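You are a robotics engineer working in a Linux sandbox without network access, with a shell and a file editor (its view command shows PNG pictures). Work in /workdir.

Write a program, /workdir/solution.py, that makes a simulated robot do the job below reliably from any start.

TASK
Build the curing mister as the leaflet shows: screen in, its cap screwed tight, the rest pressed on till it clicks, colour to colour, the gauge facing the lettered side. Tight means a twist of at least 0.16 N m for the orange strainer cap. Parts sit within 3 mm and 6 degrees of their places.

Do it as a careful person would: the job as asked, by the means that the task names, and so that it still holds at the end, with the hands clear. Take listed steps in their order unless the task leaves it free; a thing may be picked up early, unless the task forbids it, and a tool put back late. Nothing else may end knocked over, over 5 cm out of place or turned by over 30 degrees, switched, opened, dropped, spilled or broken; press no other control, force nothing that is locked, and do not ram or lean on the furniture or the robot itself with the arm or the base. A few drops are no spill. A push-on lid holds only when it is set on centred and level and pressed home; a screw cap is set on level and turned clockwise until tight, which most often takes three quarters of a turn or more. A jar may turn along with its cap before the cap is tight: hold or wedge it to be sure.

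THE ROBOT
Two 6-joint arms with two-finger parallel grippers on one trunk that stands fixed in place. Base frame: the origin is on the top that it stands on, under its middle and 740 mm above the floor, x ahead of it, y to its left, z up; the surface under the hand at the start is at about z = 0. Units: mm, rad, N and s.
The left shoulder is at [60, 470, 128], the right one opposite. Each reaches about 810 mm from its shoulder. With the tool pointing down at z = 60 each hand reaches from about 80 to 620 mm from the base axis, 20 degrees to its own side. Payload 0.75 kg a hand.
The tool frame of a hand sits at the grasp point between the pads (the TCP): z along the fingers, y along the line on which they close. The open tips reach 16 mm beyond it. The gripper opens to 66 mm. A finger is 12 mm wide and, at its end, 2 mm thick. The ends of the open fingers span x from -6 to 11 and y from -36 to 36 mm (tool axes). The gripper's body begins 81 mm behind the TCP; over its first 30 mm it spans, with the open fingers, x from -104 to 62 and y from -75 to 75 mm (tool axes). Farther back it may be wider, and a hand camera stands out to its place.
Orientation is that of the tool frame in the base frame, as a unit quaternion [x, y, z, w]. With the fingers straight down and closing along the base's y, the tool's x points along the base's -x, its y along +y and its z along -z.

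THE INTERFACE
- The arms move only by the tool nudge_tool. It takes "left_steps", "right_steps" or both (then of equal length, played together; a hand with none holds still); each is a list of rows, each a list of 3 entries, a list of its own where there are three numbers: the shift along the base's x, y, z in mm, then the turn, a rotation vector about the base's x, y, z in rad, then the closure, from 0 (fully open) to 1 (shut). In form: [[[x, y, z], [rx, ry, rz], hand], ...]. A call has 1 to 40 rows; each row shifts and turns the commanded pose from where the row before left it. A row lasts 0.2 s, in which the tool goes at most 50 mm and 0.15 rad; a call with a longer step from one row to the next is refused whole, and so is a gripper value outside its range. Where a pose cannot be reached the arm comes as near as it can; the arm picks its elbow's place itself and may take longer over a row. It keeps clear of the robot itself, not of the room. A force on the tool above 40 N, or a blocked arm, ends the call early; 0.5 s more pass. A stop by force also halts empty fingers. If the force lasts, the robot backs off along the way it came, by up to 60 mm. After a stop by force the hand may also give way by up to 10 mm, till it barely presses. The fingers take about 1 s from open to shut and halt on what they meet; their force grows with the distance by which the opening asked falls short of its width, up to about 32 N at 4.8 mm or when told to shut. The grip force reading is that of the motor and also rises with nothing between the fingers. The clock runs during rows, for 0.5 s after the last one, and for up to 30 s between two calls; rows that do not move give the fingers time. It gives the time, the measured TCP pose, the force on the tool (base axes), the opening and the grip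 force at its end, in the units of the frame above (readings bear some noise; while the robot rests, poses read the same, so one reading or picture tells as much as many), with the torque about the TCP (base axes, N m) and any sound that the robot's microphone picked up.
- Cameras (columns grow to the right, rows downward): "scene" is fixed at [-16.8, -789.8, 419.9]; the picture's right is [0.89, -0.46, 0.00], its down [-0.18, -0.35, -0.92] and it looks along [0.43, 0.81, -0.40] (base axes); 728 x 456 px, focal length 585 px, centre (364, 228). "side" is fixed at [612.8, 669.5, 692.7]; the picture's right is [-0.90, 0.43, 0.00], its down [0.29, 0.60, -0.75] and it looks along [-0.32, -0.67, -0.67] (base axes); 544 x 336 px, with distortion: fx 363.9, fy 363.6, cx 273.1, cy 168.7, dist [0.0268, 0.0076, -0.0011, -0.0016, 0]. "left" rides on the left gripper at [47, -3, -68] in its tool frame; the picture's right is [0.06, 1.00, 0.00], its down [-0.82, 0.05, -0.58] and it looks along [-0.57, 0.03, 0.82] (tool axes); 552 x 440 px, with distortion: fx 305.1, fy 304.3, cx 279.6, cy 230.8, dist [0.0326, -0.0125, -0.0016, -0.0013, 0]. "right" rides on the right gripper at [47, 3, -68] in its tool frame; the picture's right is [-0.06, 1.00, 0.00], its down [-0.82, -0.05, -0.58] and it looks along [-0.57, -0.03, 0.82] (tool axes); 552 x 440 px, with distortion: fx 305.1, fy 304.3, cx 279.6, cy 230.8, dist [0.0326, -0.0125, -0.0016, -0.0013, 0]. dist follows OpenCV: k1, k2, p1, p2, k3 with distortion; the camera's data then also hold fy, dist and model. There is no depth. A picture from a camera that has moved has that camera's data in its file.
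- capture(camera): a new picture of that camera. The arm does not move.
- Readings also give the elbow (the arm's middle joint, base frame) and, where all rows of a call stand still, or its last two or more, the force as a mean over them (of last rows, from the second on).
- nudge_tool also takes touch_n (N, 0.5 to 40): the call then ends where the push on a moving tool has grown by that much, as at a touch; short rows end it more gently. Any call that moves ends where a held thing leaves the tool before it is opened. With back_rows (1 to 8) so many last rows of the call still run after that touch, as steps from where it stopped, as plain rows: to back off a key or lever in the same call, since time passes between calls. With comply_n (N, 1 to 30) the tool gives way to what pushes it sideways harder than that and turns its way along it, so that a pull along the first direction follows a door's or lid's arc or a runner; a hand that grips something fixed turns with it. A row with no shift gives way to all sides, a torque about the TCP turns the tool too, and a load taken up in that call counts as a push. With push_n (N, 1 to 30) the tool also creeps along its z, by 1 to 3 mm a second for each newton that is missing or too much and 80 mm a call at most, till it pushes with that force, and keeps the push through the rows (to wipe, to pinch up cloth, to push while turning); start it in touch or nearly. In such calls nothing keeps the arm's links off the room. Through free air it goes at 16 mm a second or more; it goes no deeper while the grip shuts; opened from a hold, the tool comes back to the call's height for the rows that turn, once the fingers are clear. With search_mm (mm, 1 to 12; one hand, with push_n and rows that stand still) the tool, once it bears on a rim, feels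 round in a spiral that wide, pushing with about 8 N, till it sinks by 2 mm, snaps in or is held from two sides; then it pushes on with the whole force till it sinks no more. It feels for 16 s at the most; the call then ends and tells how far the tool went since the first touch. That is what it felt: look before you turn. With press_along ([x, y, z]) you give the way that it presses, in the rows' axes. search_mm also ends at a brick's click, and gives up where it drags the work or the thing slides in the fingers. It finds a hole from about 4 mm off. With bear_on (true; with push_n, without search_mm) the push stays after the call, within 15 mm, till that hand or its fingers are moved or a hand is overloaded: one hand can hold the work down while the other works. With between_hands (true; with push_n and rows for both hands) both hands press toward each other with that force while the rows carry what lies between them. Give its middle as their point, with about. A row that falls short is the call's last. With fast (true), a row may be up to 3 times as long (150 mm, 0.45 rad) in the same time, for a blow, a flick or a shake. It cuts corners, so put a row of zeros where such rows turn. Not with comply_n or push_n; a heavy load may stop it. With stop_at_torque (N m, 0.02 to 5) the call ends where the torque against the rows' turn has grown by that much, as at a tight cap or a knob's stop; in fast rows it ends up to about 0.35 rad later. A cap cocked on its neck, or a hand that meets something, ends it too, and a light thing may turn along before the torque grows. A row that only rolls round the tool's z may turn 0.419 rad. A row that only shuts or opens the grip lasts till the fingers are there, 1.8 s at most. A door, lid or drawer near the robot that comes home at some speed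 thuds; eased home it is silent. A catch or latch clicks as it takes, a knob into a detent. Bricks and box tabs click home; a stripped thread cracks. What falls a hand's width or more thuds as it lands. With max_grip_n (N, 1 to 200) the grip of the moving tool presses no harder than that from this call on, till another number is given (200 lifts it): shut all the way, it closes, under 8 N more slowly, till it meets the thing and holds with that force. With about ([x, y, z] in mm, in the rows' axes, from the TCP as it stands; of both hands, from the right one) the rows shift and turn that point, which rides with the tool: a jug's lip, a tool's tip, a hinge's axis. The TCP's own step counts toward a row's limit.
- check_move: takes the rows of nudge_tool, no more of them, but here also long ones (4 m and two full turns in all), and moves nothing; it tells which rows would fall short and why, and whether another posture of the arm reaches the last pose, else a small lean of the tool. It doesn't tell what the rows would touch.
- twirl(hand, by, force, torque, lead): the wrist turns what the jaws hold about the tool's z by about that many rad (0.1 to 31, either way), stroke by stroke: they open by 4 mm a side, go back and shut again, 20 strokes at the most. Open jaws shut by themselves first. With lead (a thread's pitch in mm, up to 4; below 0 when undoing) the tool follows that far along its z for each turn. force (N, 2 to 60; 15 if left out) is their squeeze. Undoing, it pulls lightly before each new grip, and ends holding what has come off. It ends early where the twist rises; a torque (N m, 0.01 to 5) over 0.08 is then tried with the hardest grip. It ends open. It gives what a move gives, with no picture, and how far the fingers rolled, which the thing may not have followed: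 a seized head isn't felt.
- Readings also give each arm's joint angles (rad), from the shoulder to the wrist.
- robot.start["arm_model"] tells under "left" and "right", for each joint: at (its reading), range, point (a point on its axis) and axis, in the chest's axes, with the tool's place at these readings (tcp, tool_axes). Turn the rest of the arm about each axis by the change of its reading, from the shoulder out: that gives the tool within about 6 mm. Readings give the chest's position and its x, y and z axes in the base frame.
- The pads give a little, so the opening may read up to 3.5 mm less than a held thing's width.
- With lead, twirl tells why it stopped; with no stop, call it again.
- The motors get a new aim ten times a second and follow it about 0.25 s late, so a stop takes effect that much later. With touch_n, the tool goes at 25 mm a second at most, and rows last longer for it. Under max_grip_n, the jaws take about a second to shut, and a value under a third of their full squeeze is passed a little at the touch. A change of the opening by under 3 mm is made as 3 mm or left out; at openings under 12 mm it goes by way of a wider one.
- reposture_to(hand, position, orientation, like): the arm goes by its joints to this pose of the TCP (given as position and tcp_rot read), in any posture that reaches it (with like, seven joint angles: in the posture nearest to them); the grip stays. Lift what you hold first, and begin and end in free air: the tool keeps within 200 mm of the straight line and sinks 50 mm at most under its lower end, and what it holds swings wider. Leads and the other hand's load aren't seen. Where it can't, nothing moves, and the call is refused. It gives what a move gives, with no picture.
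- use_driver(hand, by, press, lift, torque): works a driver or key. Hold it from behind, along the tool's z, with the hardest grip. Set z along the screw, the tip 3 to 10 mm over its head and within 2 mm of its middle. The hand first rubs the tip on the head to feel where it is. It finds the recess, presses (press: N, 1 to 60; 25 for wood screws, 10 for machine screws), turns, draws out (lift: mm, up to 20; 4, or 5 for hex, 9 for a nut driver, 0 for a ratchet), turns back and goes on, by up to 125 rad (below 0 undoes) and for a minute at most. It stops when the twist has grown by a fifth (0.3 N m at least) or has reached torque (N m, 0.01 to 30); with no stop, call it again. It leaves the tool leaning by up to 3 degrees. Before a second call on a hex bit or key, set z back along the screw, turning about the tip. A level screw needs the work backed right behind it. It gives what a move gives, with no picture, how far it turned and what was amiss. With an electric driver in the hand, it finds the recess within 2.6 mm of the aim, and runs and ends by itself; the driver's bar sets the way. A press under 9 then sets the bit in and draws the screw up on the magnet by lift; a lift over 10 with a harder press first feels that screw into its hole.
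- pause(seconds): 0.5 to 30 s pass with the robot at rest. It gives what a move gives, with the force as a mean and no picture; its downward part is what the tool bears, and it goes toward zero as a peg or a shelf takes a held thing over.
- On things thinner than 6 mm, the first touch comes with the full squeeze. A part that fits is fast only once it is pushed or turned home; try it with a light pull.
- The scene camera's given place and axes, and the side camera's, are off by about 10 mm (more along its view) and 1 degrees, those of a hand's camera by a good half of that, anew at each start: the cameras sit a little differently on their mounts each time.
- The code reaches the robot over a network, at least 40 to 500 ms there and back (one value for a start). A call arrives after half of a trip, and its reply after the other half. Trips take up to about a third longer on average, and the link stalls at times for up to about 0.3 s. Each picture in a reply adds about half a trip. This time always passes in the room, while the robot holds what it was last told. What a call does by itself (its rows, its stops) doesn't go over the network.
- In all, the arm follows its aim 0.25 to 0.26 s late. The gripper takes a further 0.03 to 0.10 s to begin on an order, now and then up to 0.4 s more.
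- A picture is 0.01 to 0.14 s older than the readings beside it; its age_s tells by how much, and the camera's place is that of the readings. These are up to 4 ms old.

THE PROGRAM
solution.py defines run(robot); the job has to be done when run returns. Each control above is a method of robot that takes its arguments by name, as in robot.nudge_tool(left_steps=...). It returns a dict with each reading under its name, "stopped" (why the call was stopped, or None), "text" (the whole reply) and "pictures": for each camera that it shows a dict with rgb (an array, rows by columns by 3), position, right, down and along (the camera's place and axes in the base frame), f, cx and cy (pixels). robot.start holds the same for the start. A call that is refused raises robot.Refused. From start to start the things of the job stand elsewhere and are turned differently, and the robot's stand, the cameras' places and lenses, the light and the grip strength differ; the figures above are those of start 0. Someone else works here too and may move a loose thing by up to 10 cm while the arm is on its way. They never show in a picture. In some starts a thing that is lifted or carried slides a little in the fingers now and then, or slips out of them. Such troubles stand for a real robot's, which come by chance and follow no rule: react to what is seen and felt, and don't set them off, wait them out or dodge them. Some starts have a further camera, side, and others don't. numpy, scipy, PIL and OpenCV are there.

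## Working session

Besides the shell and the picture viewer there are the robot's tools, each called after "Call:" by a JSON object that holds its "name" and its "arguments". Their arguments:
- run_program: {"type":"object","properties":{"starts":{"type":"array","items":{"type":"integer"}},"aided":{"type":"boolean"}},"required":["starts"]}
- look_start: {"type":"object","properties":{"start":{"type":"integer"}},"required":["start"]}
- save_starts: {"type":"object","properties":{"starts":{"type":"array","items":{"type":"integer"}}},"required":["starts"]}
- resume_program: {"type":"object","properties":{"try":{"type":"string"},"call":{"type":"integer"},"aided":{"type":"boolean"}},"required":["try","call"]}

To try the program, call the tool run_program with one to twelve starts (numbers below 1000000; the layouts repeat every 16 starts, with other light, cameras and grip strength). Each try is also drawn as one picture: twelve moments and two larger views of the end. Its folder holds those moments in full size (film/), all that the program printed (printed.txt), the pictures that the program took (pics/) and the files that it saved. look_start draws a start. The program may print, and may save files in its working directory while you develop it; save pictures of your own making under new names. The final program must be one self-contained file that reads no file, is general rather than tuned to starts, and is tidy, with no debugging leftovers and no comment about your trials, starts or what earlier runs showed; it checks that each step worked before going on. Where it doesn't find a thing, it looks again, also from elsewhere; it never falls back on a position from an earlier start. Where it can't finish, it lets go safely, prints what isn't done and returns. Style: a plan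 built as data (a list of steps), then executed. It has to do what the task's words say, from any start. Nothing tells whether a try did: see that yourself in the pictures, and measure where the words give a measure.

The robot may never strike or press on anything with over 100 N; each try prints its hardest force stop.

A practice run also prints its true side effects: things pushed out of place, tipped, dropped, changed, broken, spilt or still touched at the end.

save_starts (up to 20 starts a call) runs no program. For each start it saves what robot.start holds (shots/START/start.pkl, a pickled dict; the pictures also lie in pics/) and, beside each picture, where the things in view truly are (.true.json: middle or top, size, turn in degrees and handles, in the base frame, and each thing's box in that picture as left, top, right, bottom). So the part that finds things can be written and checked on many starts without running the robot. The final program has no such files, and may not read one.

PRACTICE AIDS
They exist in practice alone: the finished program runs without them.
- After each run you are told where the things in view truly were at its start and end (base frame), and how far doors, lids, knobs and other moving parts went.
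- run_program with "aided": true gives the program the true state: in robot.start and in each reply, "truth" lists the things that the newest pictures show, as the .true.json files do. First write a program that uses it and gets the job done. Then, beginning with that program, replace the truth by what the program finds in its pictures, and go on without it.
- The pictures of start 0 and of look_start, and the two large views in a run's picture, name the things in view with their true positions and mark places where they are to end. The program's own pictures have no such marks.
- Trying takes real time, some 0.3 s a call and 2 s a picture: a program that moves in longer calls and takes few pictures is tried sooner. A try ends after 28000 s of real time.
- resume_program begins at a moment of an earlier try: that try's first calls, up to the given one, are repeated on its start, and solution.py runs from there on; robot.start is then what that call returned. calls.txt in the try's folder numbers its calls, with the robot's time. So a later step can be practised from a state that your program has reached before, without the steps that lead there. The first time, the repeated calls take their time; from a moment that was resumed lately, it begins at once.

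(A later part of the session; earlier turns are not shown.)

Call:
{"name": "run_program", "arguments": {"starts": [56,57,58,59,60,61,62,63,64,65,66,69], "aided": true}}

```text
start 56: the program ran to its end; ended at 1583 s after 942 calls; force stops 0; side effects: none; picture: runs/023_start56/film.png
truly, at the start (base frame, mm): mister block middle [335.0, 80.0, 36.0], turned -58.0 degrees; strainer screen middle [356.0, 438.0, 33.0], turned -2.0 degrees; red riser middle [480.0, -201.0, 22.0], turned -101.0 degrees; red nozzle middle [515.0, -186.0, 21.0], turned -171.0 degrees; red tap knob middle [269.0, -361.0, 26.0], turned 120.0 degrees; yellow riser middle [413.0, -315.0, 64.0], turned -90.0 degrees; yellow nozzle middle [370.0, -282.0, 22.0], turned 162.0 degrees; yellow tap knob middle [166.0, -111.0, 14.0], turned -166.0 degrees; green riser middle [413.0, -245.0, 76.0], turned -90.0 degrees; green nozzle middle [405.0, -198.0, 21.0], turned -150.0 degrees; green tap knob middle [248.0, -294.0, 26.0], turned 127.0 degrees; pressure gauge middle [397.0, 311.0, 22.0], turned -97.0 degrees; blue hose tail middle [524.0, 301.0, 18.0], turned -32.0 degrees; black drain cap middle [237.0, 316.0, 22.0], turned -6.0 degrees; orange strainer cap middle [216.0, 372.0, 33.0], turned -148.0 degrees; mister ware board middle [353.0, 50.0, 12.0], turned -90.0 degrees
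truly, at the end (base frame, mm): mister block middle [328.0, 69.0, 36.0], turned -61.0 degrees; strainer screen middle [295.0, 181.0, 58.0], turned 86.0 degrees; red riser middle [362.0, 70.0, 79.0], turned -156.0 degrees; red nozzle middle [362.0, 70.0, 122.0], turned -133.0 degrees; red tap knob middle [308.0, 41.0, 54.0], turned -147.0 degrees; yellow riser middle [387.0, 24.0, 92.0], turned 130.0 degrees; yellow nozzle middle [387.0, 24.0, 147.0], turned -163.0 degrees; yellow tap knob middle [333.0, -6.0, 54.0], turned -21.0 degrees; green riser middle [412.0, -23.0, 104.0], turned 61.0 degrees; green nozzle middle [412.0, -23.0, 173.0], turned -117.0 degrees; green tap knob middle [359.0, -52.0, 54.0], turned -56.0 degrees; pressure gauge middle [333.0, 123.0, 70.0], turned -62.0 degrees; blue hose tail middle [277.0, 98.0, 63.0], turned -112.0 degrees; black drain cap middle [240.0, 155.0, 50.0], turned -29.0 degrees; orange strainer cap middle [294.0, 181.0, 66.0], turned 53.0 degrees; yellow cloth middle [119.0, 672.0, 21.0], its own corners [[70.0, 698.0, 1.0], [133.0, 585.0, 3.0], [111.0, 724.0, 53.0], [172.0, 772.0, 1.0]], 18% lying open

start 57: the program ran to its end; ended at 1741 s after 941 calls; force stops 3, the hardest at 40 N; side effects: none; picture: runs/023_start57/film.png
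truly, at the start (base frame, mm): mister block middle [401.0, 55.0, 36.0], turned 79.0 degrees; strainer screen middle [268.0, 204.0, 33.0], turned -103.0 degrees; red riser middle [398.0, -355.0, 20.0], turned -36.0 degrees; red nozzle middle [472.0, -360.0, 22.0], turned 18.0 degrees; red tap knob middle [163.0, -250.0, 14.0], turned -101.0 degrees; yellow riser middle [413.0, -315.0, 64.0], turned -90.0 degrees; yellow nozzle middle [428.0, -413.0, 9.0], turned 41.0 degrees; yellow tap knob middle [166.0, -178.0, 14.0], turned 103.0 degrees; green riser middle [413.0, -245.0, 76.0], turned -90.0 degrees; green nozzle middle [338.0, -196.0, 22.0], turned 147.0 degrees; green tap knob middle [291.0, -250.0, 26.0], turned -36.0 degrees; pressure gauge middle [483.0, 292.0, 22.0], turned 161.0 degrees; blue hose tail middle [414.0, 397.0, 22.0], turned 3.0 degrees; black drain cap middle [289.0, 312.0, 22.0], turned 8.0 degrees; orange strainer cap middle [142.0, 283.0, 21.0], turned -96.0 degrees; mister ware board middle [353.0, 50.0, 12.0], turned -90.0 degrees
truly, at the end (base frame, mm): mister block middle [387.0, 44.0, 36.0], turned 79.0 degrees; strainer screen middle [340.0, -63.0, 58.0], turned 22.0 degrees; red riser middle [360.0, 65.0, 79.0], turned -141.0 degrees; red nozzle middle [360.0, 65.0, 122.0], turned -105.0 degrees; red tap knob middle [420.0, 53.0, 54.0], turned 157.0 degrees; yellow riser middle [371.0, 117.0, 92.0], turned 108.0 degrees; yellow nozzle middle [371.0, 117.0, 148.0], turned 52.0 degrees; yellow tap knob middle [431.0, 105.0, 54.0], turned 37.0 degrees; green riser middle [381.0, 169.0, 104.0], turned 169.0 degrees; green nozzle middle [381.0, 169.0, 173.0], turned -124.0 degrees; green tap knob middle [441.0, 157.0, 54.0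], turned -179.0 degrees; pressure gauge middle [348.0, 6.0, 70.0], turned 80.0 degrees; blue hose tail middle [407.0, -11.0, 63.0], turned -1.0 degrees; black drain cap middle [399.0, -79.0, 50.0], turned -160.0 degrees; orange strainer cap middle [340.0, -64.0, 66.0], turned 21.0 degrees; yellow cloth middle [119.0, 672.0, 21.0], its own corners [[70.0, 698.0, 1.0], [133.0, 585.0, 3.0], [111.0, 724.0, 53.0], [172.0, 772.0, 1.0]], 18% lying open

start 58: the program ran to its end; ended at 1477 s after 793 calls; force stops 0; side effects: none; picture: runs/023_start58/film.png
truly, at the start (base frame, mm): mister block middle [432.0, 14.0, 36.0], turned -83.0 degrees; strainer screen middle [252.0, 222.0, 33.0], turned 162.0 degrees; red riser middle [397.0, -380.0, 17.0], turned -153.0 degrees; red nozzle middle [480.0, -262.0, 21.0], turned -88.0 degrees; red tap knob middle [240.0, -265.0, 26.0], turned -36.0 degrees; yellow riser middle [413.0, -315.0, 64.0], turned -90.0 degrees; yellow nozzle middle [354.0, -363.0, 21.0], turned -55.0 degrees; yellow tap knob middle [165.0, -120.0, 14.0], turned 87.0 degrees; green riser middle [413.0, -245.0, 76.0], turned -90.0 degrees; green nozzle middle [477.0, -319.0, 21.0], turned -155.0 degrees; green tap knob middle [159.0, -230.0, 14.0], turned -117.0 degrees; pressure gauge middle [374.0, 345.0, 22.0], turned -5.0 degrees; blue hose tail middle [497.0, 296.0, 22.0], turned -37.0 degrees; black drain cap middle [190.0, 300.0, 22.0], turned 65.0 degrees; orange strainer cap middle [269.0, 291.0, 33.0], turned 30.0 degrees; mister ware board middle [353.0, 50.0, 12.0], turned -90.0 degrees
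truly, at the end (base frame, mm): mister block middle [423.0, 14.0, 36.0], turned -82.0 degrees; strainer screen middle [432.0, 132.0, 58.0], turned -7.0 degrees; red riser middle [455.0, 4.0, 79.0], turned 152.0 degrees; red tap knob middle [394.0, -4.0, 54.0], turned 173.0 degrees; yellow riser middle [462.0, -49.0, 92.0], turned 127.0 degrees; yellow nozzle middle [462.0, -49.0, 147.0], turned 173.0 degrees; yellow tap knob middle [401.0, -57.0, 54.0], turned -138.0 degrees; green riser middle [469.0, -102.0, 104.0], turned -28.0 degrees; green nozzle middle [469.0, -102.0, 172.0], turned -126.0 degrees; green tap knob middle [408.0, -110.0, 54.0], turned 98.0 degrees; pressure gauge middle [447.0, 63.0, 70.0], turned -83.0 degrees; blue hose tail middle [386.0, 60.0, 63.0], turned -161.0 degrees; black drain cap middle [190.0, 300.0, 22.0], turned 65.0 degrees; orange strainer cap middle [432.0, 132.0, 66.0], turned -129.0 degrees; yellow cloth middle [119.0, 672.0, 21.0], its own corners [[70.0, 698.0, 1.0], [133.0, 585.0, 3.0], [111.0, 724.0, 53.0], [172.0, 772.0, 1.0]], 18% lying open; teal t-shirt middle [126.0, -716.0, 46.0], its own corners (two of the hem, then the upper outer ends) [[225.0, -759.0, 2.0], [193.0, -740.0, 2.0], [223.0, -676.0, 31.0], [222.0, -690.0, 4.0]], the middle of its top edge [68.0, -695.0, 79.0], 12% lying open
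not done: drain cap: no grip leads to the seat

start 59: the program ran to its end; ended at 1702 s after 904 calls; force stops 0; side effects: none; picture: runs/023_start59/film.png
truly, at the start (base frame, mm): mister block middle [324.0, 3.0, 36.0], turned 178.0 degrees; strainer screen middle [158.0, 197.0, 11.0], turned 90.0 degrees; red riser middle [499.0, -365.0, 20.0], turned -59.0 degrees; red nozzle middle [396.0, -402.0, 9.0], turned -120.0 degrees; red tap knob middle [323.0, -455.0, 14.0], turned -157.0 degrees; yellow riser middle [413.0, -315.0, 64.0], turned -90.0 degrees; yellow nozzle middle [476.0, -319.0, 21.0], turned -109.0 degrees; yellow tap knob middle [219.0, -192.0, 26.0], turned 176.0 degrees; green riser middle [413.0, -245.0, 76.0], turned -90.0 degrees; green nozzle middle [432.0, -181.0, 22.0], turned 173.0 degrees; green tap knob middle [163.0, -264.0, 14.0], turned -152.0 degrees; pressure gauge middle [509.0, 381.0, 22.0], turned -121.0 degrees; blue hose tail middle [465.0, 317.0, 22.0], turned 175.0 degrees; black drain cap middle [169.0, 345.0, 9.0], turned 78.0 degrees; orange strainer cap middle [285.0, 328.0, 33.0], turned -64.0 degrees; mister ware board middle [353.0, 50.0, 12.0], turned -90.0 degrees
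truly, at the end (base frame, mm): mister block middle [320.0, -3.0, 36.0], turned 179.0 degrees; strainer screen middle [434.0, -28.0, 58.0], turned -50.0 degrees; red riser middle [304.0, -33.0, 79.0], turned -15.0 degrees; red nozzle middle [304.0, -33.0, 122.0], turned 159.0 degrees; red tap knob middle [305.0, 28.0, 54.0], turned 146.0 degrees; yellow riser middle [251.0, -32.0, 92.0], turned -74.0 degrees; yellow nozzle middle [251.0, -32.0, 147.0], turned -108.0 degrees; yellow tap knob middle [252.0, 29.0, 54.0], turned 85.0 degrees; green riser middle [198.0, -31.0, 104.0], turned 170.0 degrees; green nozzle middle [198.0, -31.0, 172.0], turned -97.0 degrees; green tap knob middle [199.0, 30.0, 54.0], turned -34.0 degrees; pressure gauge middle [364.0, -33.0, 70.0], turned 179.0 degrees; blue hose tail middle [370.0, 27.0, 63.0], turned 54.0 degrees; black drain cap middle [438.0, 31.0, 50.0], turned 124.0 degrees; orange strainer cap middle [434.0, -29.0, 66.0], turned 154.0 degrees; yellow cloth middle [119.0, 672.0, 21.0], its own corners [[70.0, 698.0, 1.0], [133.0, 585.0, 3.0], [111.0, 724.0, 53.0], [172.0, 772.0, 1.0]], 18% lying open

start 60: the program ran to its end; ended at 1579 s after 911 calls; force stops 1, the hardest at 42 N; side effects: none; picture: runs/023_start60/film.png
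truly, at the start (base frame, mm): mister block middle [437.0, 69.0, 36.0], turned -97.0 degrees; strainer screen middle [344.0, 308.0, 33.0], turned 99.0 degrees; red riser middle [499.0, -251.0, 21.0], turned -88.0 degrees; red nozzle middle [363.0, -200.0, 21.0], turned 43.0 degrees; red tap knob middle [322.0, -251.0, 26.0], turned -86.0 degrees; yellow riser middle [413.0, -315.0, 64.0], turned -90.0 degrees; yellow nozzle middle [466.0, -368.0, 22.0], turned 134.0 degrees; yellow tap knob middle [162.0, -220.0, 14.0], turned 15.0 degrees; green riser middle [413.0, -245.0, 76.0], turned -90.0 degrees; green nozzle middle [481.0, -288.0, 21.0], turned 112.0 degrees; green tap knob middle [134.0, -326.0, 14.0], turned -5.0 degrees; pressure gauge middle [503.0, 282.0, 22.0], turned -65.0 degrees; blue hose tail middle [483.0, 385.0, 22.0], turned 119.0 degrees; black drain cap middle [297.0, 281.0, 22.0], turned 0.0 degrees; orange strainer cap middle [223.0, 274.0, 33.0], turned -89.0 degrees; mister ware board middle [353.0, 50.0, 12.0], turned -90.0 degrees
truly, at the end (base frame, mm): mister block middle [424.0, 65.0, 36.0], turned -97.0 degrees; strainer screen middle [463.0, 176.0, 58.0], turned -152.0 degrees; red riser middle [452.0, 46.0, 79.0], turned 165.0 degrees; red nozzle middle [452.0, 46.0, 122.0], turned 179.0 degrees; red tap knob middle [391.0, 54.0, 54.0], turned 50.0 degrees; yellow riser middle [445.0, -6.0, 92.0], turned 22.0 degrees; yellow nozzle middle [445.0, -6.0, 147.0], turned 21.0 degrees; yellow tap knob middle [385.0, 1.0, 54.0], turned -153.0 degrees; green riser middle [438.0, -59.0, 104.0], turned 2.0 degrees; green nozzle middle [438.0, -59.0, 172.0], turned -55.0 degrees; green tap knob middle [378.0, -51.0, 54.0], turned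 -126.0 degrees; pressure gauge middle [460.0, 106.0, 70.0], turned -98.0 degrees; blue hose tail middle [400.0, 119.0, 63.0], turned -174.0 degrees; black drain cap middle [404.0, 187.0, 50.0], turned -14.0 degrees; orange strainer cap middle [463.0, 176.0, 66.0], turned 145.0 degrees; yellow cloth middle [119.0, 672.0, 21.0], its own corners [[70.0, 698.0, 1.0], [133.0, 585.0, 3.0], [111.0, 724.0, 53.0], [172.0, 772.0, 1.0]], 18% lying open

start 61: the program ran to its end; ended at 1567 s after 899 calls; force stops 0; side effects: none; picture: runs/023_start61/film.png
truly, at the start (base frame, mm): mister block middle [360.0, 7.0, 36.0], turned -23.0 degrees; strainer screen middle [356.0, 431.0, 33.0], turned 161.0 degrees; red riser middle [531.0, -247.0, 16.0], turned 83.0 degrees; red nozzle middle [326.0, -336.0, 21.0], turned -48.0 degrees; red tap knob middle [164.0, -260.0, 14.0], turned 25.0 degrees; yellow riser middle [413.0, -315.0, 64.0], turned -90.0 degrees; yellow nozzle middle [497.0, -355.0, 21.0], turned -103.0 degrees; yellow tap knob middle [229.0, -167.0, 26.0], turned 44.0 degrees; green riser middle [413.0, -245.0, 76.0], turned -90.0 degrees; green nozzle middle [335.0, -298.0, 21.0], turned -121.0 degrees; green tap knob middle [257.0, -318.0, 26.0], turned 69.0 degrees; pressure gauge middle [434.0, 341.0, 22.0], turned -179.0 degrees; blue hose tail middle [496.0, 339.0, 22.0], turned -133.0 degrees; black drain cap middle [284.0, 359.0, 22.0], turned 127.0 degrees; orange strainer cap middle [208.0, 315.0, 33.0], turned -119.0 degrees; mister ware board middle [353.0, 50.0, 12.0], turned -90.0 degrees
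truly, at the end (base frame, mm): mister block middle [352.0, -5.0, 36.0], turned -27.0 degrees; strainer screen middle [259.0, 69.0, 58.0], turned 163.0 degrees; red riser middle [379.0, 15.0, 79.0], turned 25.0 degrees; red nozzle middle [378.0, 14.0, 123.0], turned -144.0 degrees; red tap knob middle [351.0, -40.0, 54.0], turned -146.0 degrees; yellow riser middle [426.0, -9.0, 92.0], turned 148.0 degrees; yellow nozzle middle [426.0, -9.0, 147.0], turned 178.0 degrees; yellow tap knob middle [398.0, -64.0, 54.0], turned -34.0 degrees; green riser middle [473.0, -33.0, 104.0], turned 133.0 degrees; green nozzle middle [473.0, -33.0, 172.0], turned -134.0 degrees; green tap knob middle [445.0, -88.0, 54.0], turned -135.0 degrees; pressure gauge middle [325.0, 42.0, 70.0], turned -27.0 degrees; blue hose tail middle [293.0, -10.0, 63.0], turned -168.0 degrees; black drain cap middle [230.0, 16.0, 50.0], turned 19.0 degrees; orange strainer cap middle [260.0, 68.0, 66.0], turned 79.0 degrees; yellow cloth middle [119.0, 672.0, 21.0], its own corners [[70.0, 698.0, 1.0], [133.0, 585.0, 3.0], [111.0, 724.0, 53.0], [172.0, 772.0, 1.0]], 18% lying open

start 62: the program ran to its end; ended at 2037 s after 1003 calls; force stops 1, the hardest at 40 N; side effects: none; picture: runs/023_start62/film.png
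truly, at the start (base frame, mm): mister block middle [350.0, 85.0, 36.0], turned 98.0 degrees; strainer screen middle [194.0, 252.0, 33.0], turned -115.0 degrees; red riser middle [368.0, -330.0, 22.0], turned -87.0 degrees; red nozzle middle [428.0, -352.0, 22.0], turned 173.0 degrees; red tap knob middle [311.0, -260.0, 26.0], turned 37.0 degrees; yellow riser middle [413.0, -315.0, 64.0], turned -90.0 degrees; yellow nozzle middle [487.0, -320.0, 22.0], turned -174.0 degrees; yellow tap knob middle [226.0, -142.0, 26.0], turned -112.0 degrees; green riser middle [413.0, -245.0, 76.0], turned -90.0 degrees; green nozzle middle [480.0, -201.0, 22.0], turned 173.0 degrees; green tap knob middle [273.0, -333.0, 26.0], turned 126.0 degrees; pressure gauge middle [452.0, 371.0, 22.0], turned -135.0 degrees; blue hose tail middle [385.0, 360.0, 22.0], turned -86.0 degrees; black drain cap middle [224.0, 378.0, 22.0], turned 172.0 degrees; orange strainer cap middle [263.0, 328.0, 33.0], turned -15.0 degrees; mister ware board middle [353.0, 50.0, 12.0], turned -90.0 degrees
truly, at the end (base frame, mm): mister block middle [336.0, 64.0, 36.0], turned 95.0 degrees; strainer screen middle [321.0, -52.0, 58.0], turned -1.0 degrees; red riser middle [305.0, 76.0, 79.0], turned -5.0 degrees; red nozzle middle [304.0, 76.0, 122.0], turned -115.0 degrees; red tap knob middle [365.0, 81.0, 54.0], turned -35.0 degrees; yellow riser middle [300.0, 129.0, 92.0], turned -10.0 degrees; yellow nozzle middle [300.0, 129.0, 147.0], turned -87.0 degrees; yellow tap knob middle [361.0, 134.0, 54.0], turned 122.0 degrees; green riser middle [296.0, 182.0, 104.0], turned 177.0 degrees; green nozzle middle [296.0, 182.0, 173.0], turned -110.0 degrees; green tap knob middle [357.0, 187.0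, 54.0], turned 7.0 degrees; pressure gauge middle [310.0, 17.0, 71.0], turned 97.0 degrees; blue hose tail middle [371.0, 17.0, 63.0], turned 45.0 degrees; black drain cap middle [381.0, -51.0, 50.0], turned -119.0 degrees; orange strainer cap middle [321.0, -53.0, 66.0], turned 176.0 degrees; yellow cloth middle [119.0, 672.0, 21.0], its own corners [[70.0, 698.0, 1.0], [133.0, 585.0, 3.0], [111.0, 724.0, 53.0], [172.0, 772.0, 1.0]], 18% lying open

start 63: the program ran to its end; ended at 1880 s after 977 calls; force stops 0; side effects: none; picture: runs/023_start63/film.png
truly, at the start (base frame, mm): mister block middle [324.0, -35.0, 36.0], turned 178.0 degrees; strainer screen middle [196.0, 203.0, 33.0], turned -164.0 degrees; red riser middle [466.0, -345.0, 20.0], turned -164.0 degrees; red nozzle middle [489.0, -270.0, 21.0], turned 144.0 degrees; red tap knob middle [223.0, -307.0, 26.0], turned -99.0 degrees; yellow riser middle [410.0, -304.0, 64.0], turned -90.0 degrees; yellow nozzle middle [349.0, -282.0, 21.0], turned -135.0 degrees; yellow tap knob middle [122.0, -202.0, 14.0], turned -168.0 degrees; green riser middle [410.0, -234.0, 76.0], turned -90.0 degrees; green nozzle middle [347.0, -341.0, 21.0], turned -160.0 degrees; green tap knob middle [271.0, -417.0, 14.0], turned -133.0 degrees; pressure gauge middle [514.0, 402.0, 22.0], turned -59.0 degrees; blue hose tail middle [418.0, 318.0, 22.0], turned -112.0 degrees; black drain cap middle [212.0, 332.0, 22.0], turned 148.0 degrees; orange strainer cap middle [261.0, 452.0, 33.0], turned 146.0 degrees; mister ware board middle [352.0, 61.0, 12.0], turned -90.0 degrees
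truly, at the end (base frame, mm): mister block middle [317.0, -36.0, 36.0], turned 179.0 degrees; strainer screen middle [432.0, -62.0, 58.0], turned 82.0 degrees; red riser middle [302.0, -66.0, 79.0], turned -5.0 degrees; red nozzle middle [302.0, -66.0, 122.0], turned -33.0 degrees; red tap knob middle [303.0, -5.0, 54.0], turned 20.0 degrees; yellow riser middle [249.0, -65.0, 92.0], turned -56.0 degrees; yellow nozzle middle [249.0, -65.0, 148.0], turned -87.0 degrees; yellow tap knob middle [250.0, -4.0, 54.0], turned 19.0 degrees; green riser middle [196.0, -64.0, 104.0], turned -135.0 degrees; green nozzle middle [196.0, -64.0, 172.0], turned -118.0 degrees; green tap knob middle [197.0, -3.0, 54.0], turned 110.0 degrees; pressure gauge middle [362.0, -67.0, 70.0], turned 178.0 degrees; blue hose tail middle [368.0, -6.0, 63.0], turned 174.0 degrees; black drain cap middle [436.0, -3.0, 50.0], turned 22.0 degrees; orange strainer cap middle [432.0, -62.0, 66.0], turned -11.0 degrees; yellow cloth middle [119.0, 672.0, 21.0], its own corners [[70.0, 698.0, 1.0], [133.0, 585.0, 3.0], [111.0, 724.0, 53.0], [172.0, 772.0, 1.0]], 18% lying open

start 64: the program ran to its end; ended at 1393 s after 832 calls; force stops 0; side effects: none; picture: runs/023_start64/film.png
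truly, at the start (base frame, mm): mister block middle [371.0, 174.0, 36.0], turned -179.0 degrees; strainer screen middle [162.0, 213.0, 21.0], turned 159.0 degrees; red riser middle [355.0, -176.0, 22.0], turned -179.0 degrees; red nozzle middle [480.0, -338.0, 22.0], turned 60.0 degrees; red tap knob middle [195.0, -386.0, 14.0], turned 1.0 degrees; yellow riser middle [413.0, -315.0, 64.0], turned -90.0 degrees; yellow nozzle middle [326.0, -397.0, 10.0], turned -112.0 degrees; yellow tap knob middle [292.0, -187.0, 26.0], turned 21.0 degrees; green riser middle [413.0, -245.0, 76.0], turned -90.0 degrees; green nozzle middle [454.0, -282.0, 22.0], turned -172.0 degrees; green tap knob middle [269.0, -347.0, 26.0], turned -13.0 degrees; pressure gauge middle [386.0, 285.0, 22.0], turned -53.0 degrees; blue hose tail middle [509.0, 308.0, 22.0], turned 107.0 degrees; black drain cap middle [161.0, 304.0, 10.0], turned 162.0 degrees; orange strainer cap middle [259.0, 392.0, 33.0], turned 71.0 degrees; mister ware board middle [353.0, 50.0, 12.0], turned -90.0 degrees
truly, at the end (base frame, mm): mister block middle [357.0, 171.0, 36.0], turned -176.0 degrees; strainer screen middle [474.0, 156.0, 58.0], turned 74.0 degrees; red riser middle [344.0, 140.0, 79.0], turned -84.0 degrees; red nozzle middle [344.0, 140.0, 122.0], turned -78.0 degrees; red tap knob middle [339.0, 201.0, 54.0], turned 104.0 degrees; yellow riser middle [291.0, 136.0, 92.0], turned -166.0 degrees; yellow nozzle middle [291.0, 135.0, 148.0], turned -25.0 degrees; yellow tap knob middle [286.0, 197.0, 54.0], turned -50.0 degrees; green riser middle [238.0, 132.0, 104.0], turned 38.0 degrees; green nozzle middle [238.0, 132.0, 173.0], turned -125.0 degrees; green tap knob middle [234.0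, 193.0, 54.0], turned 70.0 degrees; pressure gauge middle [404.0, 145.0, 70.0], turned -175.0 degrees; blue hose tail middle [404.0, 206.0, 63.0], turned 30.0 degrees; black drain cap middle [471.0, 216.0, 50.0], turned 63.0 degrees; orange strainer cap middle [473.0, 156.0, 66.0], turned -80.0 degrees; yellow cloth middle [119.0, 672.0, 21.0], its own corners [[70.0, 698.0, 1.0], [133.0, 585.0, 3.0], [111.0, 724.0, 53.0], [172.0, 772.0, 1.0]], 18% lying open

start 65: the program ran to its end; ended at 1435 s after 806 calls; force stops 0; side effects: none; picture: runs/023_start65/film.png
truly, at the start (base frame, mm): mister block middle [356.0, 97.0, 36.0], turned -70.0 degrees; strainer screen middle [337.0, 467.0, 33.0], turned 178.0 degrees; red riser middle [493.0, -343.0, 22.0], turned 110.0 degrees; red nozzle middle [455.0, -349.0, 22.0], turned -59.0 degrees; red tap knob middle [285.0, -330.0, 26.0], turned -172.0 degrees; yellow riser middle [413.0, -315.0, 64.0], turned -90.0 degrees; yellow nozzle middle [498.0, -244.0, 22.0], turned -124.0 degrees; yellow tap knob middle [159.0, -207.0, 14.0], turned -153.0 degrees; green riser middle [413.0, -245.0, 76.0], turned -90.0 degrees; green nozzle middle [451.0, -189.0, 22.0], turned -145.0 degrees; green tap knob middle [311.0, -388.0, 14.0], turned -170.0 degrees; pressure gauge middle [483.0, 291.0, 22.0], turned -30.0 degrees; blue hose tail middle [497.0, 350.0, 22.0], turned 132.0 degrees; black drain cap middle [237.0, 326.0, 22.0], turned 109.0 degrees; orange strainer cap middle [137.0, 337.0, 21.0], turned -86.0 degrees; mister ware board middle [353.0, 50.0, 12.0], turned -90.0 degrees
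truly, at the end (base frame, mm): mister block middle [344.0, 89.0, 36.0], turned -73.0 degrees; strainer screen middle [333.0, 206.0, 58.0], turned 7.0 degrees; red riser middle [377.0, 83.0, 79.0], turned -180.0 degrees; red nozzle middle [377.0, 83.0, 122.0], turned -144.0 degrees; red tap knob middle [319.0, 65.0, 54.0], turned -16.0 degrees; yellow riser middle [393.0, 32.0, 92.0], turned 124.0 degrees; yellow nozzle middle [393.0, 32.0, 147.0], turned -175.0 degrees; yellow tap knob middle [335.0, 14.0, 54.0], turned 24.0 degrees; green riser middle [409.0, -18.0, 104.0], turned 151.0 degrees; green nozzle middle [409.0, -18.0, 172.0], turned 17.0 degrees; green tap knob middle [350.0, -36.0, 54.0], turned -13.0 degrees; pressure gauge middle [360.0, 140.0, 70.0], turned -74.0 degrees; blue hose tail middle [300.0, 127.0, 63.0], turned -142.0 degrees; black drain cap middle [275.0, 191.0, 50.0], turned 78.0 degrees; orange strainer cap middle [333.0, 205.0, 66.0], turned -101.0 degrees; yellow cloth middle [119.0, 672.0, 21.0], its own corners [[70.0, 698.0, 1.0], [133.0, 585.0, 3.0], [111.0, 724.0, 53.0], [172.0, 772.0, 1.0]], 18% lying open

start 66: the program ran to its end; ended at 1424 s after 824 calls; force stops 0; side effects: none; picture: runs/023_start66/film.png
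truly, at the start (base frame, mm): mister block middle [371.0, 68.0, 36.0], turned -179.0 degrees; strainer screen middle [326.0, 397.0, 33.0], turned -166.0 degrees; red riser middle [472.0, -229.0, 22.0], turned 123.0 degrees; red nozzle middle [495.0, -305.0, 22.0], turned 0.0 degrees; red tap knob middle [252.0, -413.0, 14.0], turned -100.0 degrees; yellow riser middle [413.0, -315.0, 64.0], turned -90.0 degrees; yellow nozzle middle [395.0, -180.0, 22.0], turned -87.0 degrees; yellow tap knob middle [174.0, -223.0, 14.0], turned -34.0 degrees; green riser middle [413.0, -245.0, 76.0], turned -90.0 degrees; green nozzle middle [378.0, -364.0, 22.0], turned -104.0 degrees; green tap knob middle [275.0, -282.0, 26.0], turned 25.0 degrees; pressure gauge middle [436.0, 377.0, 22.0], turned 60.0 degrees; blue hose tail middle [498.0, 372.0, 22.0], turned -72.0 degrees; black drain cap middle [267.0, 312.0, 22.0], turned -117.0 degrees; orange strainer cap middle [192.0, 323.0, 33.0], turned 110.0 degrees; mister ware board middle [353.0, 50.0, 12.0], turned -90.0 degrees
truly, at the end (base frame, mm): mister block middle [364.0, 66.0, 36.0], turned -175.0 degrees; strainer screen middle [480.0, 53.0, 58.0], turned 35.0 degrees; red riser middle [352.0, 35.0, 79.0], turned -60.0 degrees; red nozzle middle [351.0, 35.0, 122.0], turned -56.0 degrees; red tap knob middle [346.0, 96.0, 54.0], turned 70.0 degrees; yellow riser middle [299.0, 30.0, 92.0], turned -148.0 degrees; yellow nozzle middle [299.0, 30.0, 147.0], turned -9.0 degrees; yellow tap knob middle [293.0, 91.0, 54.0], turned -96.0 degrees; green riser middle [246.0, 25.0, 104.0], turned 4.0 degrees; green nozzle middle [246.0, 25.0, 172.0], turned -99.0 degrees; green tap knob middle [240.0, 86.0, 54.0],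 turned -130.0 degrees; pressure gauge middle [411.0, 40.0, 70.0], turned -174.0 degrees; blue hose tail middle [411.0, 102.0, 63.0], turned 67.0 degrees; black drain cap middle [478.0, 113.0, 50.0], turned 33.0 degrees; orange strainer cap middle [480.0, 53.0, 66.0], turned -111.0 degrees; yellow cloth middle [119.0, 672.0, 21.0], its own corners [[70.0, 698.0, 1.0], [133.0, 585.0, 3.0], [111.0, 724.0, 53.0], [172.0, 772.0, 1.0]], 18% lying open

start 69: the program ran to its end; ended at 1436 s after 856 calls; force stops 0; side effects: none; picture: runs/023_start69/film.png
truly, at the start (base frame, mm): mister block middle [375.0, 56.0, 36.0], turned 50.0 degrees; strainer screen middle [370.0, 439.0, 33.0], turned 159.0 degrees; red riser middle [469.0, -291.0, 22.0], turned -141.0 degrees; red nozzle middle [462.0, -232.0, 22.0], turned 4.0 degrees; red tap knob middle [203.0, -302.0, 26.0], turned -82.0 degrees; yellow riser middle [413.0, -325.0, 64.0], turned -90.0 degrees; yellow nozzle middle [378.0, -218.0, 22.0], turned -115.0 degrees; yellow tap knob middle [282.0, -131.0, 26.0], turned 119.0 degrees; green riser middle [413.0, -255.0, 76.0], turned -90.0 degrees; green nozzle middle [389.0, -375.0, 22.0], turned -147.0 degrees; green tap knob middle [284.0, -295.0, 26.0], turned 52.0 degrees; pressure gauge middle [472.0, 301.0, 22.0], turned 156.0 degrees; blue hose tail middle [380.0, 288.0, 22.0], turned -111.0 degrees; black drain cap middle [241.0, 421.0, 22.0], turned -103.0 degrees; orange strainer cap middle [156.0, 282.0, 21.0], turned -86.0 degrees; mister ware board middle [355.0, 40.0, 12.0], turned -90.0 degrees
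truly, at the end (base frame, mm): mister block middle [360.0, 40.0, 36.0], turned 50.0 degrees; strainer screen middle [268.0, -31.0, 58.0], turned -171.0 degrees; red riser middle [347.0, 71.0, 79.0], turned -172.0 degrees; red nozzle middle [347.0, 71.0, 122.0], turned 178.0 degrees; red tap knob middle [393.0, 32.0, 54.0], turned 78.0 degrees; yellow riser middle [381.0, 112.0, 92.0], turned 174.0 degrees; yellow nozzle middle [381.0, 112.0, 147.0], turned -138.0 degrees; yellow tap knob middle [428.0, 72.0, 54.0], turned -162.0 degrees; green riser middle [415.0, 152.0, 104.0], turned 25.0 degrees; green nozzle middle [415.0, 152.0, 172.0], turned -111.0 degrees; green tap knob middle [462.0, 113.0, 54.0], turned -5.0 degrees; pressure gauge middle [308.0, 25.0, 70.0], turned 52.0 degrees; blue hose tail middle [352.0, -18.0, 63.0], turned 164.0 degrees; black drain cap middle [312.0, -73.0, 50.0], turned -16.0 degrees; orange strainer cap middle [268.0, -32.0, 66.0], turned -15.0 degrees; teal t-shirt middle [127.0, -716.0, 46.0], its own corners (two of the hem, then the upper outer ends) [[225.0, -759.0, 2.0], [193.0, -740.0, 2.0], [224.0, -676.0, 31.0], [223.0, -690.0, 4.0]], the middle of its top edge [68.0, -695.0, 79.0], 12% lying open
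```

```bash
cd /workdir; grep -n "SETBACK\|VALUEERROR\|REFUSED\|!! stopped s\|!! stopped [^N]\|!! short\|make_room\|loosen_all\|NO ROUTE\|press_on_ledge\|thud\|crack" runs/023*/log.txt | sed 's/runs.023_start//; s/.log.txt//' | cut -c1-150
```

```text
56:150: 375   638   27    press_on_ledge green riser 5.0
56:190: 424   717   30    press_on_ledge yellow riser 7.0
56:280: 544   918   43    press_on_ledge yellow nozzle 7.4
56:437: 796  1346   63   SETBACK in press_on it is not to be found
57:3:   1     1    1   !! stopped stopped in row 3 (left hand): the force on the tool passed its limit at 40 N (the readings are from after the stop);
57:4:   4     6    1   !! stopped stopped in row 3 (left hand): the force on the tool passed its limit at 40 N (the readings are from after the stop);
57:150: 361   650   28    press_on_ledge green riser 5.4
57:270: 536   981   42    !! stopped stopped in row 4 (right hand): the force on the tool passed its limit at 40 N (the readings are from after the st
57:274: 539   983   42    press_on_ledge yellow nozzle 6.9
57:306: 581  1057   45    press_on_ledge red nozzle 8.4
57:339: 630  1140   48    press_on_ledge gauge 5.8
57:519: 895  1646   72    SETBACK in press_home it does not sit in the fingers as it should
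58:432: 767  1441   57   route> NO ROUTE
58:433: 767  1441   57   make_room drain cap
58:435: 767  1441   57    SETBACK in make_room no grip leads to the seat
58:438: 769  1444   57   route> NO ROUTE
58:439: 769  1444   57   make_room drain cap
58:441: 769  1444   57    SETBACK in make_room no grip leads to the seat
58:444: 771  1446   57   route> NO ROUTE
58:445: 771  1446   57   make_room drain cap
58:447: 771  1446   57    SETBACK in make_room no grip leads to the seat
58:450: 773  1449   57   route> NO ROUTE
58:451: 773  1449   57   make_room drain cap
58:453: 773  1449   57    SETBACK in make_room no grip leads to the seat
58:456: 775  1452   58   route> NO ROUTE
58:457: 775  1452   58   make_room drain cap
58:459: 775  1452   58    SETBACK in make_room no grip leads to the seat
58:462: 777  1454   58   route> NO ROUTE
58:463: 777  1454   58   make_room drain cap
58:465: 777  1454   58    SETBACK in make_room no grip leads to the seat
58:468: 779  1457   58   route> NO ROUTE
58:469: 779  1457   58   make_room drain cap
58:471: 779  1457   58    SETBACK in make_room no grip leads to the seat
58:474: 781  1459   58   route> NO ROUTE
58:475: 781  1459   58   make_room drain cap
58:477: 781  1459   58    SETBACK in make_room no grip leads to the seat
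58:480: 783  1462   58   route> NO ROUTE
58:481: 783  1462   58   make_room drain cap
58:483: 783  1462   58    SETBACK in make_room no grip leads to the seat
58:486: 785  1464   59   route> NO ROUTE
58:487: 785  1464   59   make_room drain cap
58:489: 785  1464   59    SETBACK in make_room no grip leads to the seat
58:492: 787  1467   59   route> NO ROUTE
58:493: 787  1467   59   make_room drain cap
58:495: 787  1467   59    SETBACK in make_room no grip leads to the seat
58:498: 789  1469   59   route> NO ROUTE
58:499: 789  1469   59   make_room drain cap
58:501: 789  1469   59    SETBACK in make_room no grip leads to the seat
59:28:  95   159   14    SETBACK in pick the hand does not get there
59:157: 387   680   25    press_on_ledge green riser 5.3
60:135: 344   566   24    press_on_ledge green riser 5.0
60:168: 391   649   28    !! stopped stopped in row 2 (right hand): the force on the tool passed its limit at 42 N (the readings are from after the st
60:172: 394   651   28    press_on_ledge yellow riser 5.0
60:360: 694  1200   55    !! short ["right hand out of reach, approached as far as the arm can: row 2 (row 2: the arm would meet the robot's body; sho
60:361: 695  1201   55     !! short ["right hand out of reach, approached as far as the arm can: row 1 (row 1: the arm would meet the robot's body; sh
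60:364: 699  1206   55    SETBACK in pick the hand does not get there
61:171: 397   693   26    press_on_ledge yellow riser 7.9
61:384: 701  1238   48    press_on_ledge yellow knob 5.0
61:398: 721  1267   49   SETBACK in press_on it is not seen on its seat
61:484: 851  1480   58     loosen_all 
62:145: 362   733   28    !! stopped stopped in row 5 (right hand): the force on the tool passed its limit at 40 N (the readings are from after the st
62:149: 365   735   28    press_on_ledge green riser 6.6
62:186: 415   828   33    press_on_ledge yellow riser 7.3
62:230: 473   941   37    press_on_ledge red riser 10.7
62:248: 497   983   38   SETBACK in press_on it is not seen on its seat
62:342: 634  1299   46    press_on_ledge yellow nozzle 9.1
62:357: 652  1325   46   SETBACK in press_on it does not click
62:382: 688  1394   49    press_on_ledge red nozzle 8.8
62:507: 882  1790   65    press_on_ledge yellow knob 6.8
63:512: 893  1726   60    SETBACK in lower_onto it does not go in
64:161: 378   613   26    press_on_ledge yellow riser 8.0
64:248: 498   807   33    press_on_ledge yellow nozzle 9.0
65:51: 123   214   20    !! short ["left hand out of reach, approached as far as the arm can: row 3 (row 3: the arm would meet the robot's body; short
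65:52: 124   214   20     !! short ["left hand out of reach, approached as far as the arm can: row 1 (row 1: the arm would meet the robot's body; shor
65:55: 128   220   20    SETBACK in pick the hand does not get there
65:65: 143   242   22    !! short ["left hand out of reach, approached as far as the arm can: row 2 (row 2: the arm would meet the robot's body; short
65:66: 144   242   22     !! short ["left hand out of reach, approached as far as the arm can: row 1 (row 1: the arm would meet the robot's body; shor
65:69: 148   248   22    SETBACK in pick the hand does not get there
65:238: 473   844   49    SETBACK in pick it is not where it was
69:169: 387   657   30    press_on_ledge yellow riser 6.5
69:268: 525   896   43    press_on_ledge yellow nozzle 8.0
69:330: 612  1031   49    press_on_ledge gauge 6.6
69:371: 664  1116   51    press_on_ledge green knob 9.3
69:410: 717  1194   54    press_on_ledge yellow knob 8.2
```

```bash
cd /workdir; python3 tools/leans.py 023; tail -30 runs/023_start58/log.txt | cut -c1-170; grep "nozzle" runs/023_start58/log.txt | tail -4; grep TRUE runs/023_start58/log.txt | cut -c1-170
```

```text
drain cap        0 x2   n min/med 160 183 sup 0.87 0.88 dpitch 1.8 2.2 wig 11 
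drain cap       12 x4   n min/med  95 125 sup 0.81 0.89 dpitch 0.7 0.9 wig 1111 
drain cap       24 x4   n min/med 164 176 sup 0.83 0.89 dpitch 0.5 1.5 wig 1111 
drain cap       34 x1   n min/med  89  89 sup 0.61 0.61 dpitch 4.7 4.7 wig 6 
drain cap       44 x1   n min/med 557 557 sup 0.84 0.84 dpitch 1.9 1.9 wig 1 
gauge          -64 x1   n min/med 293 293 sup 0.74 0.74 dpitch 0.0 0.0 wig 1 
gauge          -54 x2   n min/med 361 376 sup 0.83 0.84 dpitch 0.0 0.0 wig 11 
gauge          -44 x1   n min/med 495 495 sup 0.77 0.77 dpitch 0.4 0.4 wig 1 
gauge            0 x1   n min/med 203 203 sup 0.61 0.61 dpitch 3.3 3.3 wig 3 
gauge           12 x4   n min/med 135 243 sup 0.67 0.68 dpitch 0.2 0.3 wig 3111 
gauge           44 x3   n min/med 402 453 sup 0.86 0.89 dpitch 0.0 0.2 wig 111 
knob           -54 x6   n min/med 269 480 sup 0.65 0.74 dpitch 0.3 2.3 wig 141211 
knob            12 x12  n min/med 383 514 sup 0.61 0.75 dpitch 0.2 1.6 wig 121111131111 
knob            24 x10  n min/med 312 492 sup 0.74 0.80 dpitch 0.1 0.2 wig 1111111211 
knob            34 x4   n min/med 354 432 sup 0.68 0.77 dpitch 0.2 0.3 wig 1111 
knob            44 x5   n min/med 367 406 sup 0.79 0.84 dpitch 0.1 0.7 wig 11111 
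nozzle         -64 x9   n min/med 264 346 sup 0.76 0.82 dpitch 0.1 0.1 wig 411112111 
nozzle         -54 x3   n min/med 278 347 sup 0.81 0.89 dpitch 0.1 0.1 wig 319 
nozzle         -44 x2   n min/med 482 488 sup 0.95 0.96 dpitch 0.1 0.1 wig 11 
nozzle         -34 x1   n min/med 364 364 sup 0.98 0.98 dpitch 0.1 0.1 wig 1 
nozzle          12 x2   n min/med 765 781 sup 0.83 0.88 dpitch 0.2 0.3 wig 11 
nozzle          44 x18  n min/med  42 231 sup 0.71 0.81 dpitch 0.2 1.1 wig 211111111291211121 
nozzle          54 x1   n min/med 153 153 sup 0.91 0.91 dpitch 0.1 0.1 wig 1 
riser          -54 x4   n min/med 158 190 sup 0.76 0.79 dpitch 0.1 0.1 wig 2111 
riser          -44 x1   n min/med 231 231 sup 0.98 0.98 dpitch 0.0 0.0 wig 2 
riser           12 x1   n min/med 345 345 sup 0.91 0.91 dpitch 0.1 0.1 wig 1 
riser           34 x21  n min/med  87 237 sup 0.77 0.88 dpitch 0.1 0.7 wig 111113311121221111311 
riser           44 x8   n min/med 181 249 sup 0.67 0.83 dpitch 0.1 0.4 wig 11113212 
riser           54 x1   n min/med 121 121 sup 0.90 0.90 dpitch 0.0 0.0 wig 1 
riser           64 x1   n min/med 268 268 sup 0.79 0.79 dpitch 0.4 0.4 wig 2 
screen         -64 x1   n min/med 183 183 sup 0.76 0.76 dpitch 0.6 0.6 wig 1 
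screen           0 x7   n min/med 100 172 sup 0.66 0.78 dpitch 0.0 0.1 wig 6111111 
screen          12 x1   n min/med 189 189 sup 0.85 0.85 dpitch 0.1 0.1 wig 3 
screen          24 x2   n min/med  74 107 sup 0.82 0.83 dpitch 0.1 0.1 wig 11 
screen          34 x1   n min/med  84  84 sup 0.77 0.77 dpitch 0.1 0.1 wig a 
strainer cap   -34 x1   n min/med 277 277 sup 0.80 0.80 dpitch 0.6 0.6 wig 2 
strainer cap    12 x3   n min/med  81 208 sup 0.77 0.80 dpitch 1.0 1.1 wig 211 
strainer cap    24 x5   n min/med  52 102 sup 0.70 0.74 dpitch 0.2 1.6 wig 11211 
strainer cap    34 x1   n min/med  65  65 sup 0.83 0.83 dpitch 0.3 0.3 wig 2 
strainer cap    44 x2   n min/med 142 142 sup 0.69 0.73 dpitch 0.9 1.8 wig 11 
tail           -54 x5   n min/med 295 328 sup 0.61 0.69 dpitch 3.8 4.7 wig 5f461 ['it does not go']
tail           -44 x1   n min/med 404 404 sup 0.79 0.79 dpitch 0.2 0.2 wig 1 
tail            12 x4   n min/med 192 238 sup 0.87 0.92 dpitch 0.1 0.1 wig 1111 
tail            44 x3   n min/med 274 315 sup 0.86 0.87 dpitch 0.1 0.3 wig 111 
 781  1459   58   make_room drain cap
 781  1459   58    in_the_way> []
 781  1459   58    SETBACK in make_room no grip leads to the seat
 781  1459   58  recover 
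 783  1462   58  press_on drain cap
 783  1462   58   route> NO ROUTE
 783  1462   58   make_room drain cap
 783  1462   58    in_the_way> []
 783  1462   58    SETBACK in make_room no grip leads to the seat
 783  1462   58  recover 
 785  1464   58  press_on drain cap
 785  1464   59   route> NO ROUTE
 785  1464   59   make_room drain cap
 785  1464   59    in_the_way> []
 785  1464   59    SETBACK in make_room no grip leads to the seat
 785  1464   59  recover 
 787  1467   59  press_on drain cap
 787  1467   59   route> NO ROUTE
 787  1467   59   make_room drain cap
 787  1467   59    in_the_way> []
 787  1467   59    SETBACK in make_room no grip leads to the seat
 787  1467   59  recover 
 789  1469   59  press_on drain cap
 789  1469   59   route> NO ROUTE
 789  1469   59   make_room drain cap
 789  1469   59    in_the_way> []
 789  1469   59    SETBACK in make_room no grip leads to the seat
 789  1469   59  recover 
 791  1472   59  finish 
 793  1477   59  END
 480   903   39   inspect red nozzle
 487   920   42    locate> #85 red nozzle 0.91 err [1.  5.1 1.3] tilt 90/90
 487   920   42   pick red nozzle
 517   976   43  press_on> DONE red nozzle
 114   215   15   sits_right> True err [-3.1  4.9 -0.1] tilt 0/0 TRUE off [-1. -1.  0.] tilt 0 yaw 75 blk [432.0, 14.0] -83.0
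 155   293   17   grip_cap> h 6.0 w 41.0 TRUE off [-1. -1.  6.] tilt 1 yaw -40 blk [431.0, 15.0] -83.0
 177   334   18   grip_cap> h 4.7 w 40.2 TRUE off [ 0. -1.  5.] tilt 0 yaw 145 blk [430.0, 15.0] -82.0
 201   378   18   grip_cap> h 4.0 w 40.2 TRUE off [-1. -1.  4.] tilt 0 yaw -35 blk [429.0, 16.0] -82.0
 223   421   19   grip_cap> h 2.5 w 40.2 TRUE off [-1. -0.  3.] tilt 0 yaw 145 blk [429.0, 16.0] -82.0
 246   464   19   grip_cap> h 1.0 w 40.2 TRUE off [ 1. -1.  2.] tilt 0 yaw -35 blk [428.0, 17.0] -81.0
 269   506   20   grip_cap> h 0.4 w 40.2 TRUE off [ 1. -0.  1.] tilt 0 yaw 145 blk [427.0, 17.0] -81.0
 291   548   20   grip_cap> h -0.8 w 40.2 TRUE off [ 1. -0.  0.] tilt 0 yaw -34 blk [427.0, 17.0] -81.0
 302   564   21   grip_cap> h -0.0 w 41.3 TRUE off [ 1. -1.  0.] tilt 0 yaw -46 blk [427.0, 18.0] -81.0
 345   639   23   sits_right> True err [-1.5  4.5  0.1] tilt 0/0 TRUE off [ 1. -1.  0.] tilt 0 yaw 55 blk [426.0, 17.0] -82.0
 381   704   27   sits_right> True err [-1.7  4.3 -0.5] tilt 0/0 TRUE off [-0. -1.  0.] tilt 0 yaw -150 blk [425.0, 16.0] -82.0
 413   776   30   sits_right> True err [-2.1  4.5  0. ] tilt 0/0 TRUE off [ 0. -1.  0.] tilt 0 yaw -126 blk [425.0, 16.0] -82.0
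 446   842   35   sits_right> True err [-1.6  4.1  0.2] tilt 0/0 TRUE off [-0. -1.  0.] tilt 0 yaw -44 blk [425.0, 16.0] -82.0
 480   903   39   sits_right> True err [-3.5  5.4  0.1] tilt 0/1 TRUE off [-0. -2.  0.] tilt 1 yaw -105 blk [425.0, 16.0] -82.0
 517   976   43   sits_right> True err [-1.8  4.1  0. ] tilt 0/1 TRUE off [-1. -1.  0.] tilt 1 yaw -92 blk [425.0, 16.0] -82.0
 586  1106   47   sits_right> True err [-2.2  3.7 -0. ] tilt 0/0 TRUE off [-0. -1.  0.] tilt 0 yaw 0 blk [425.0, 16.0] -82.0
 625  1179   49   sits_right> True err [-1.1  4.  -0.3] tilt 0/0 TRUE off [ 1. -1.  0.] tilt 0 yaw -179 blk [424.0, 15.0] -83.0
 662  1246   51   sits_right> True err [-2.   3.8 -0.4] tilt 0/0 TRUE off [ 1. -1.  0.] tilt 0 yaw -55 blk [424.0, 15.0] -83.0
 702  1324   53   sits_right> True err [-1.7  3.4 -0.4] tilt 0/0 TRUE off [-0.  0.  0.] tilt 0 yaw -105 blk [423.0, 14.0] -82.0
 760  1426   56   sits_right> True err [-3.2  3.   0. ] tilt 0/0 TRUE off [ 1. -0.  0.] tilt 0 yaw -79 blk [423.0, 14.0] -82.0
```

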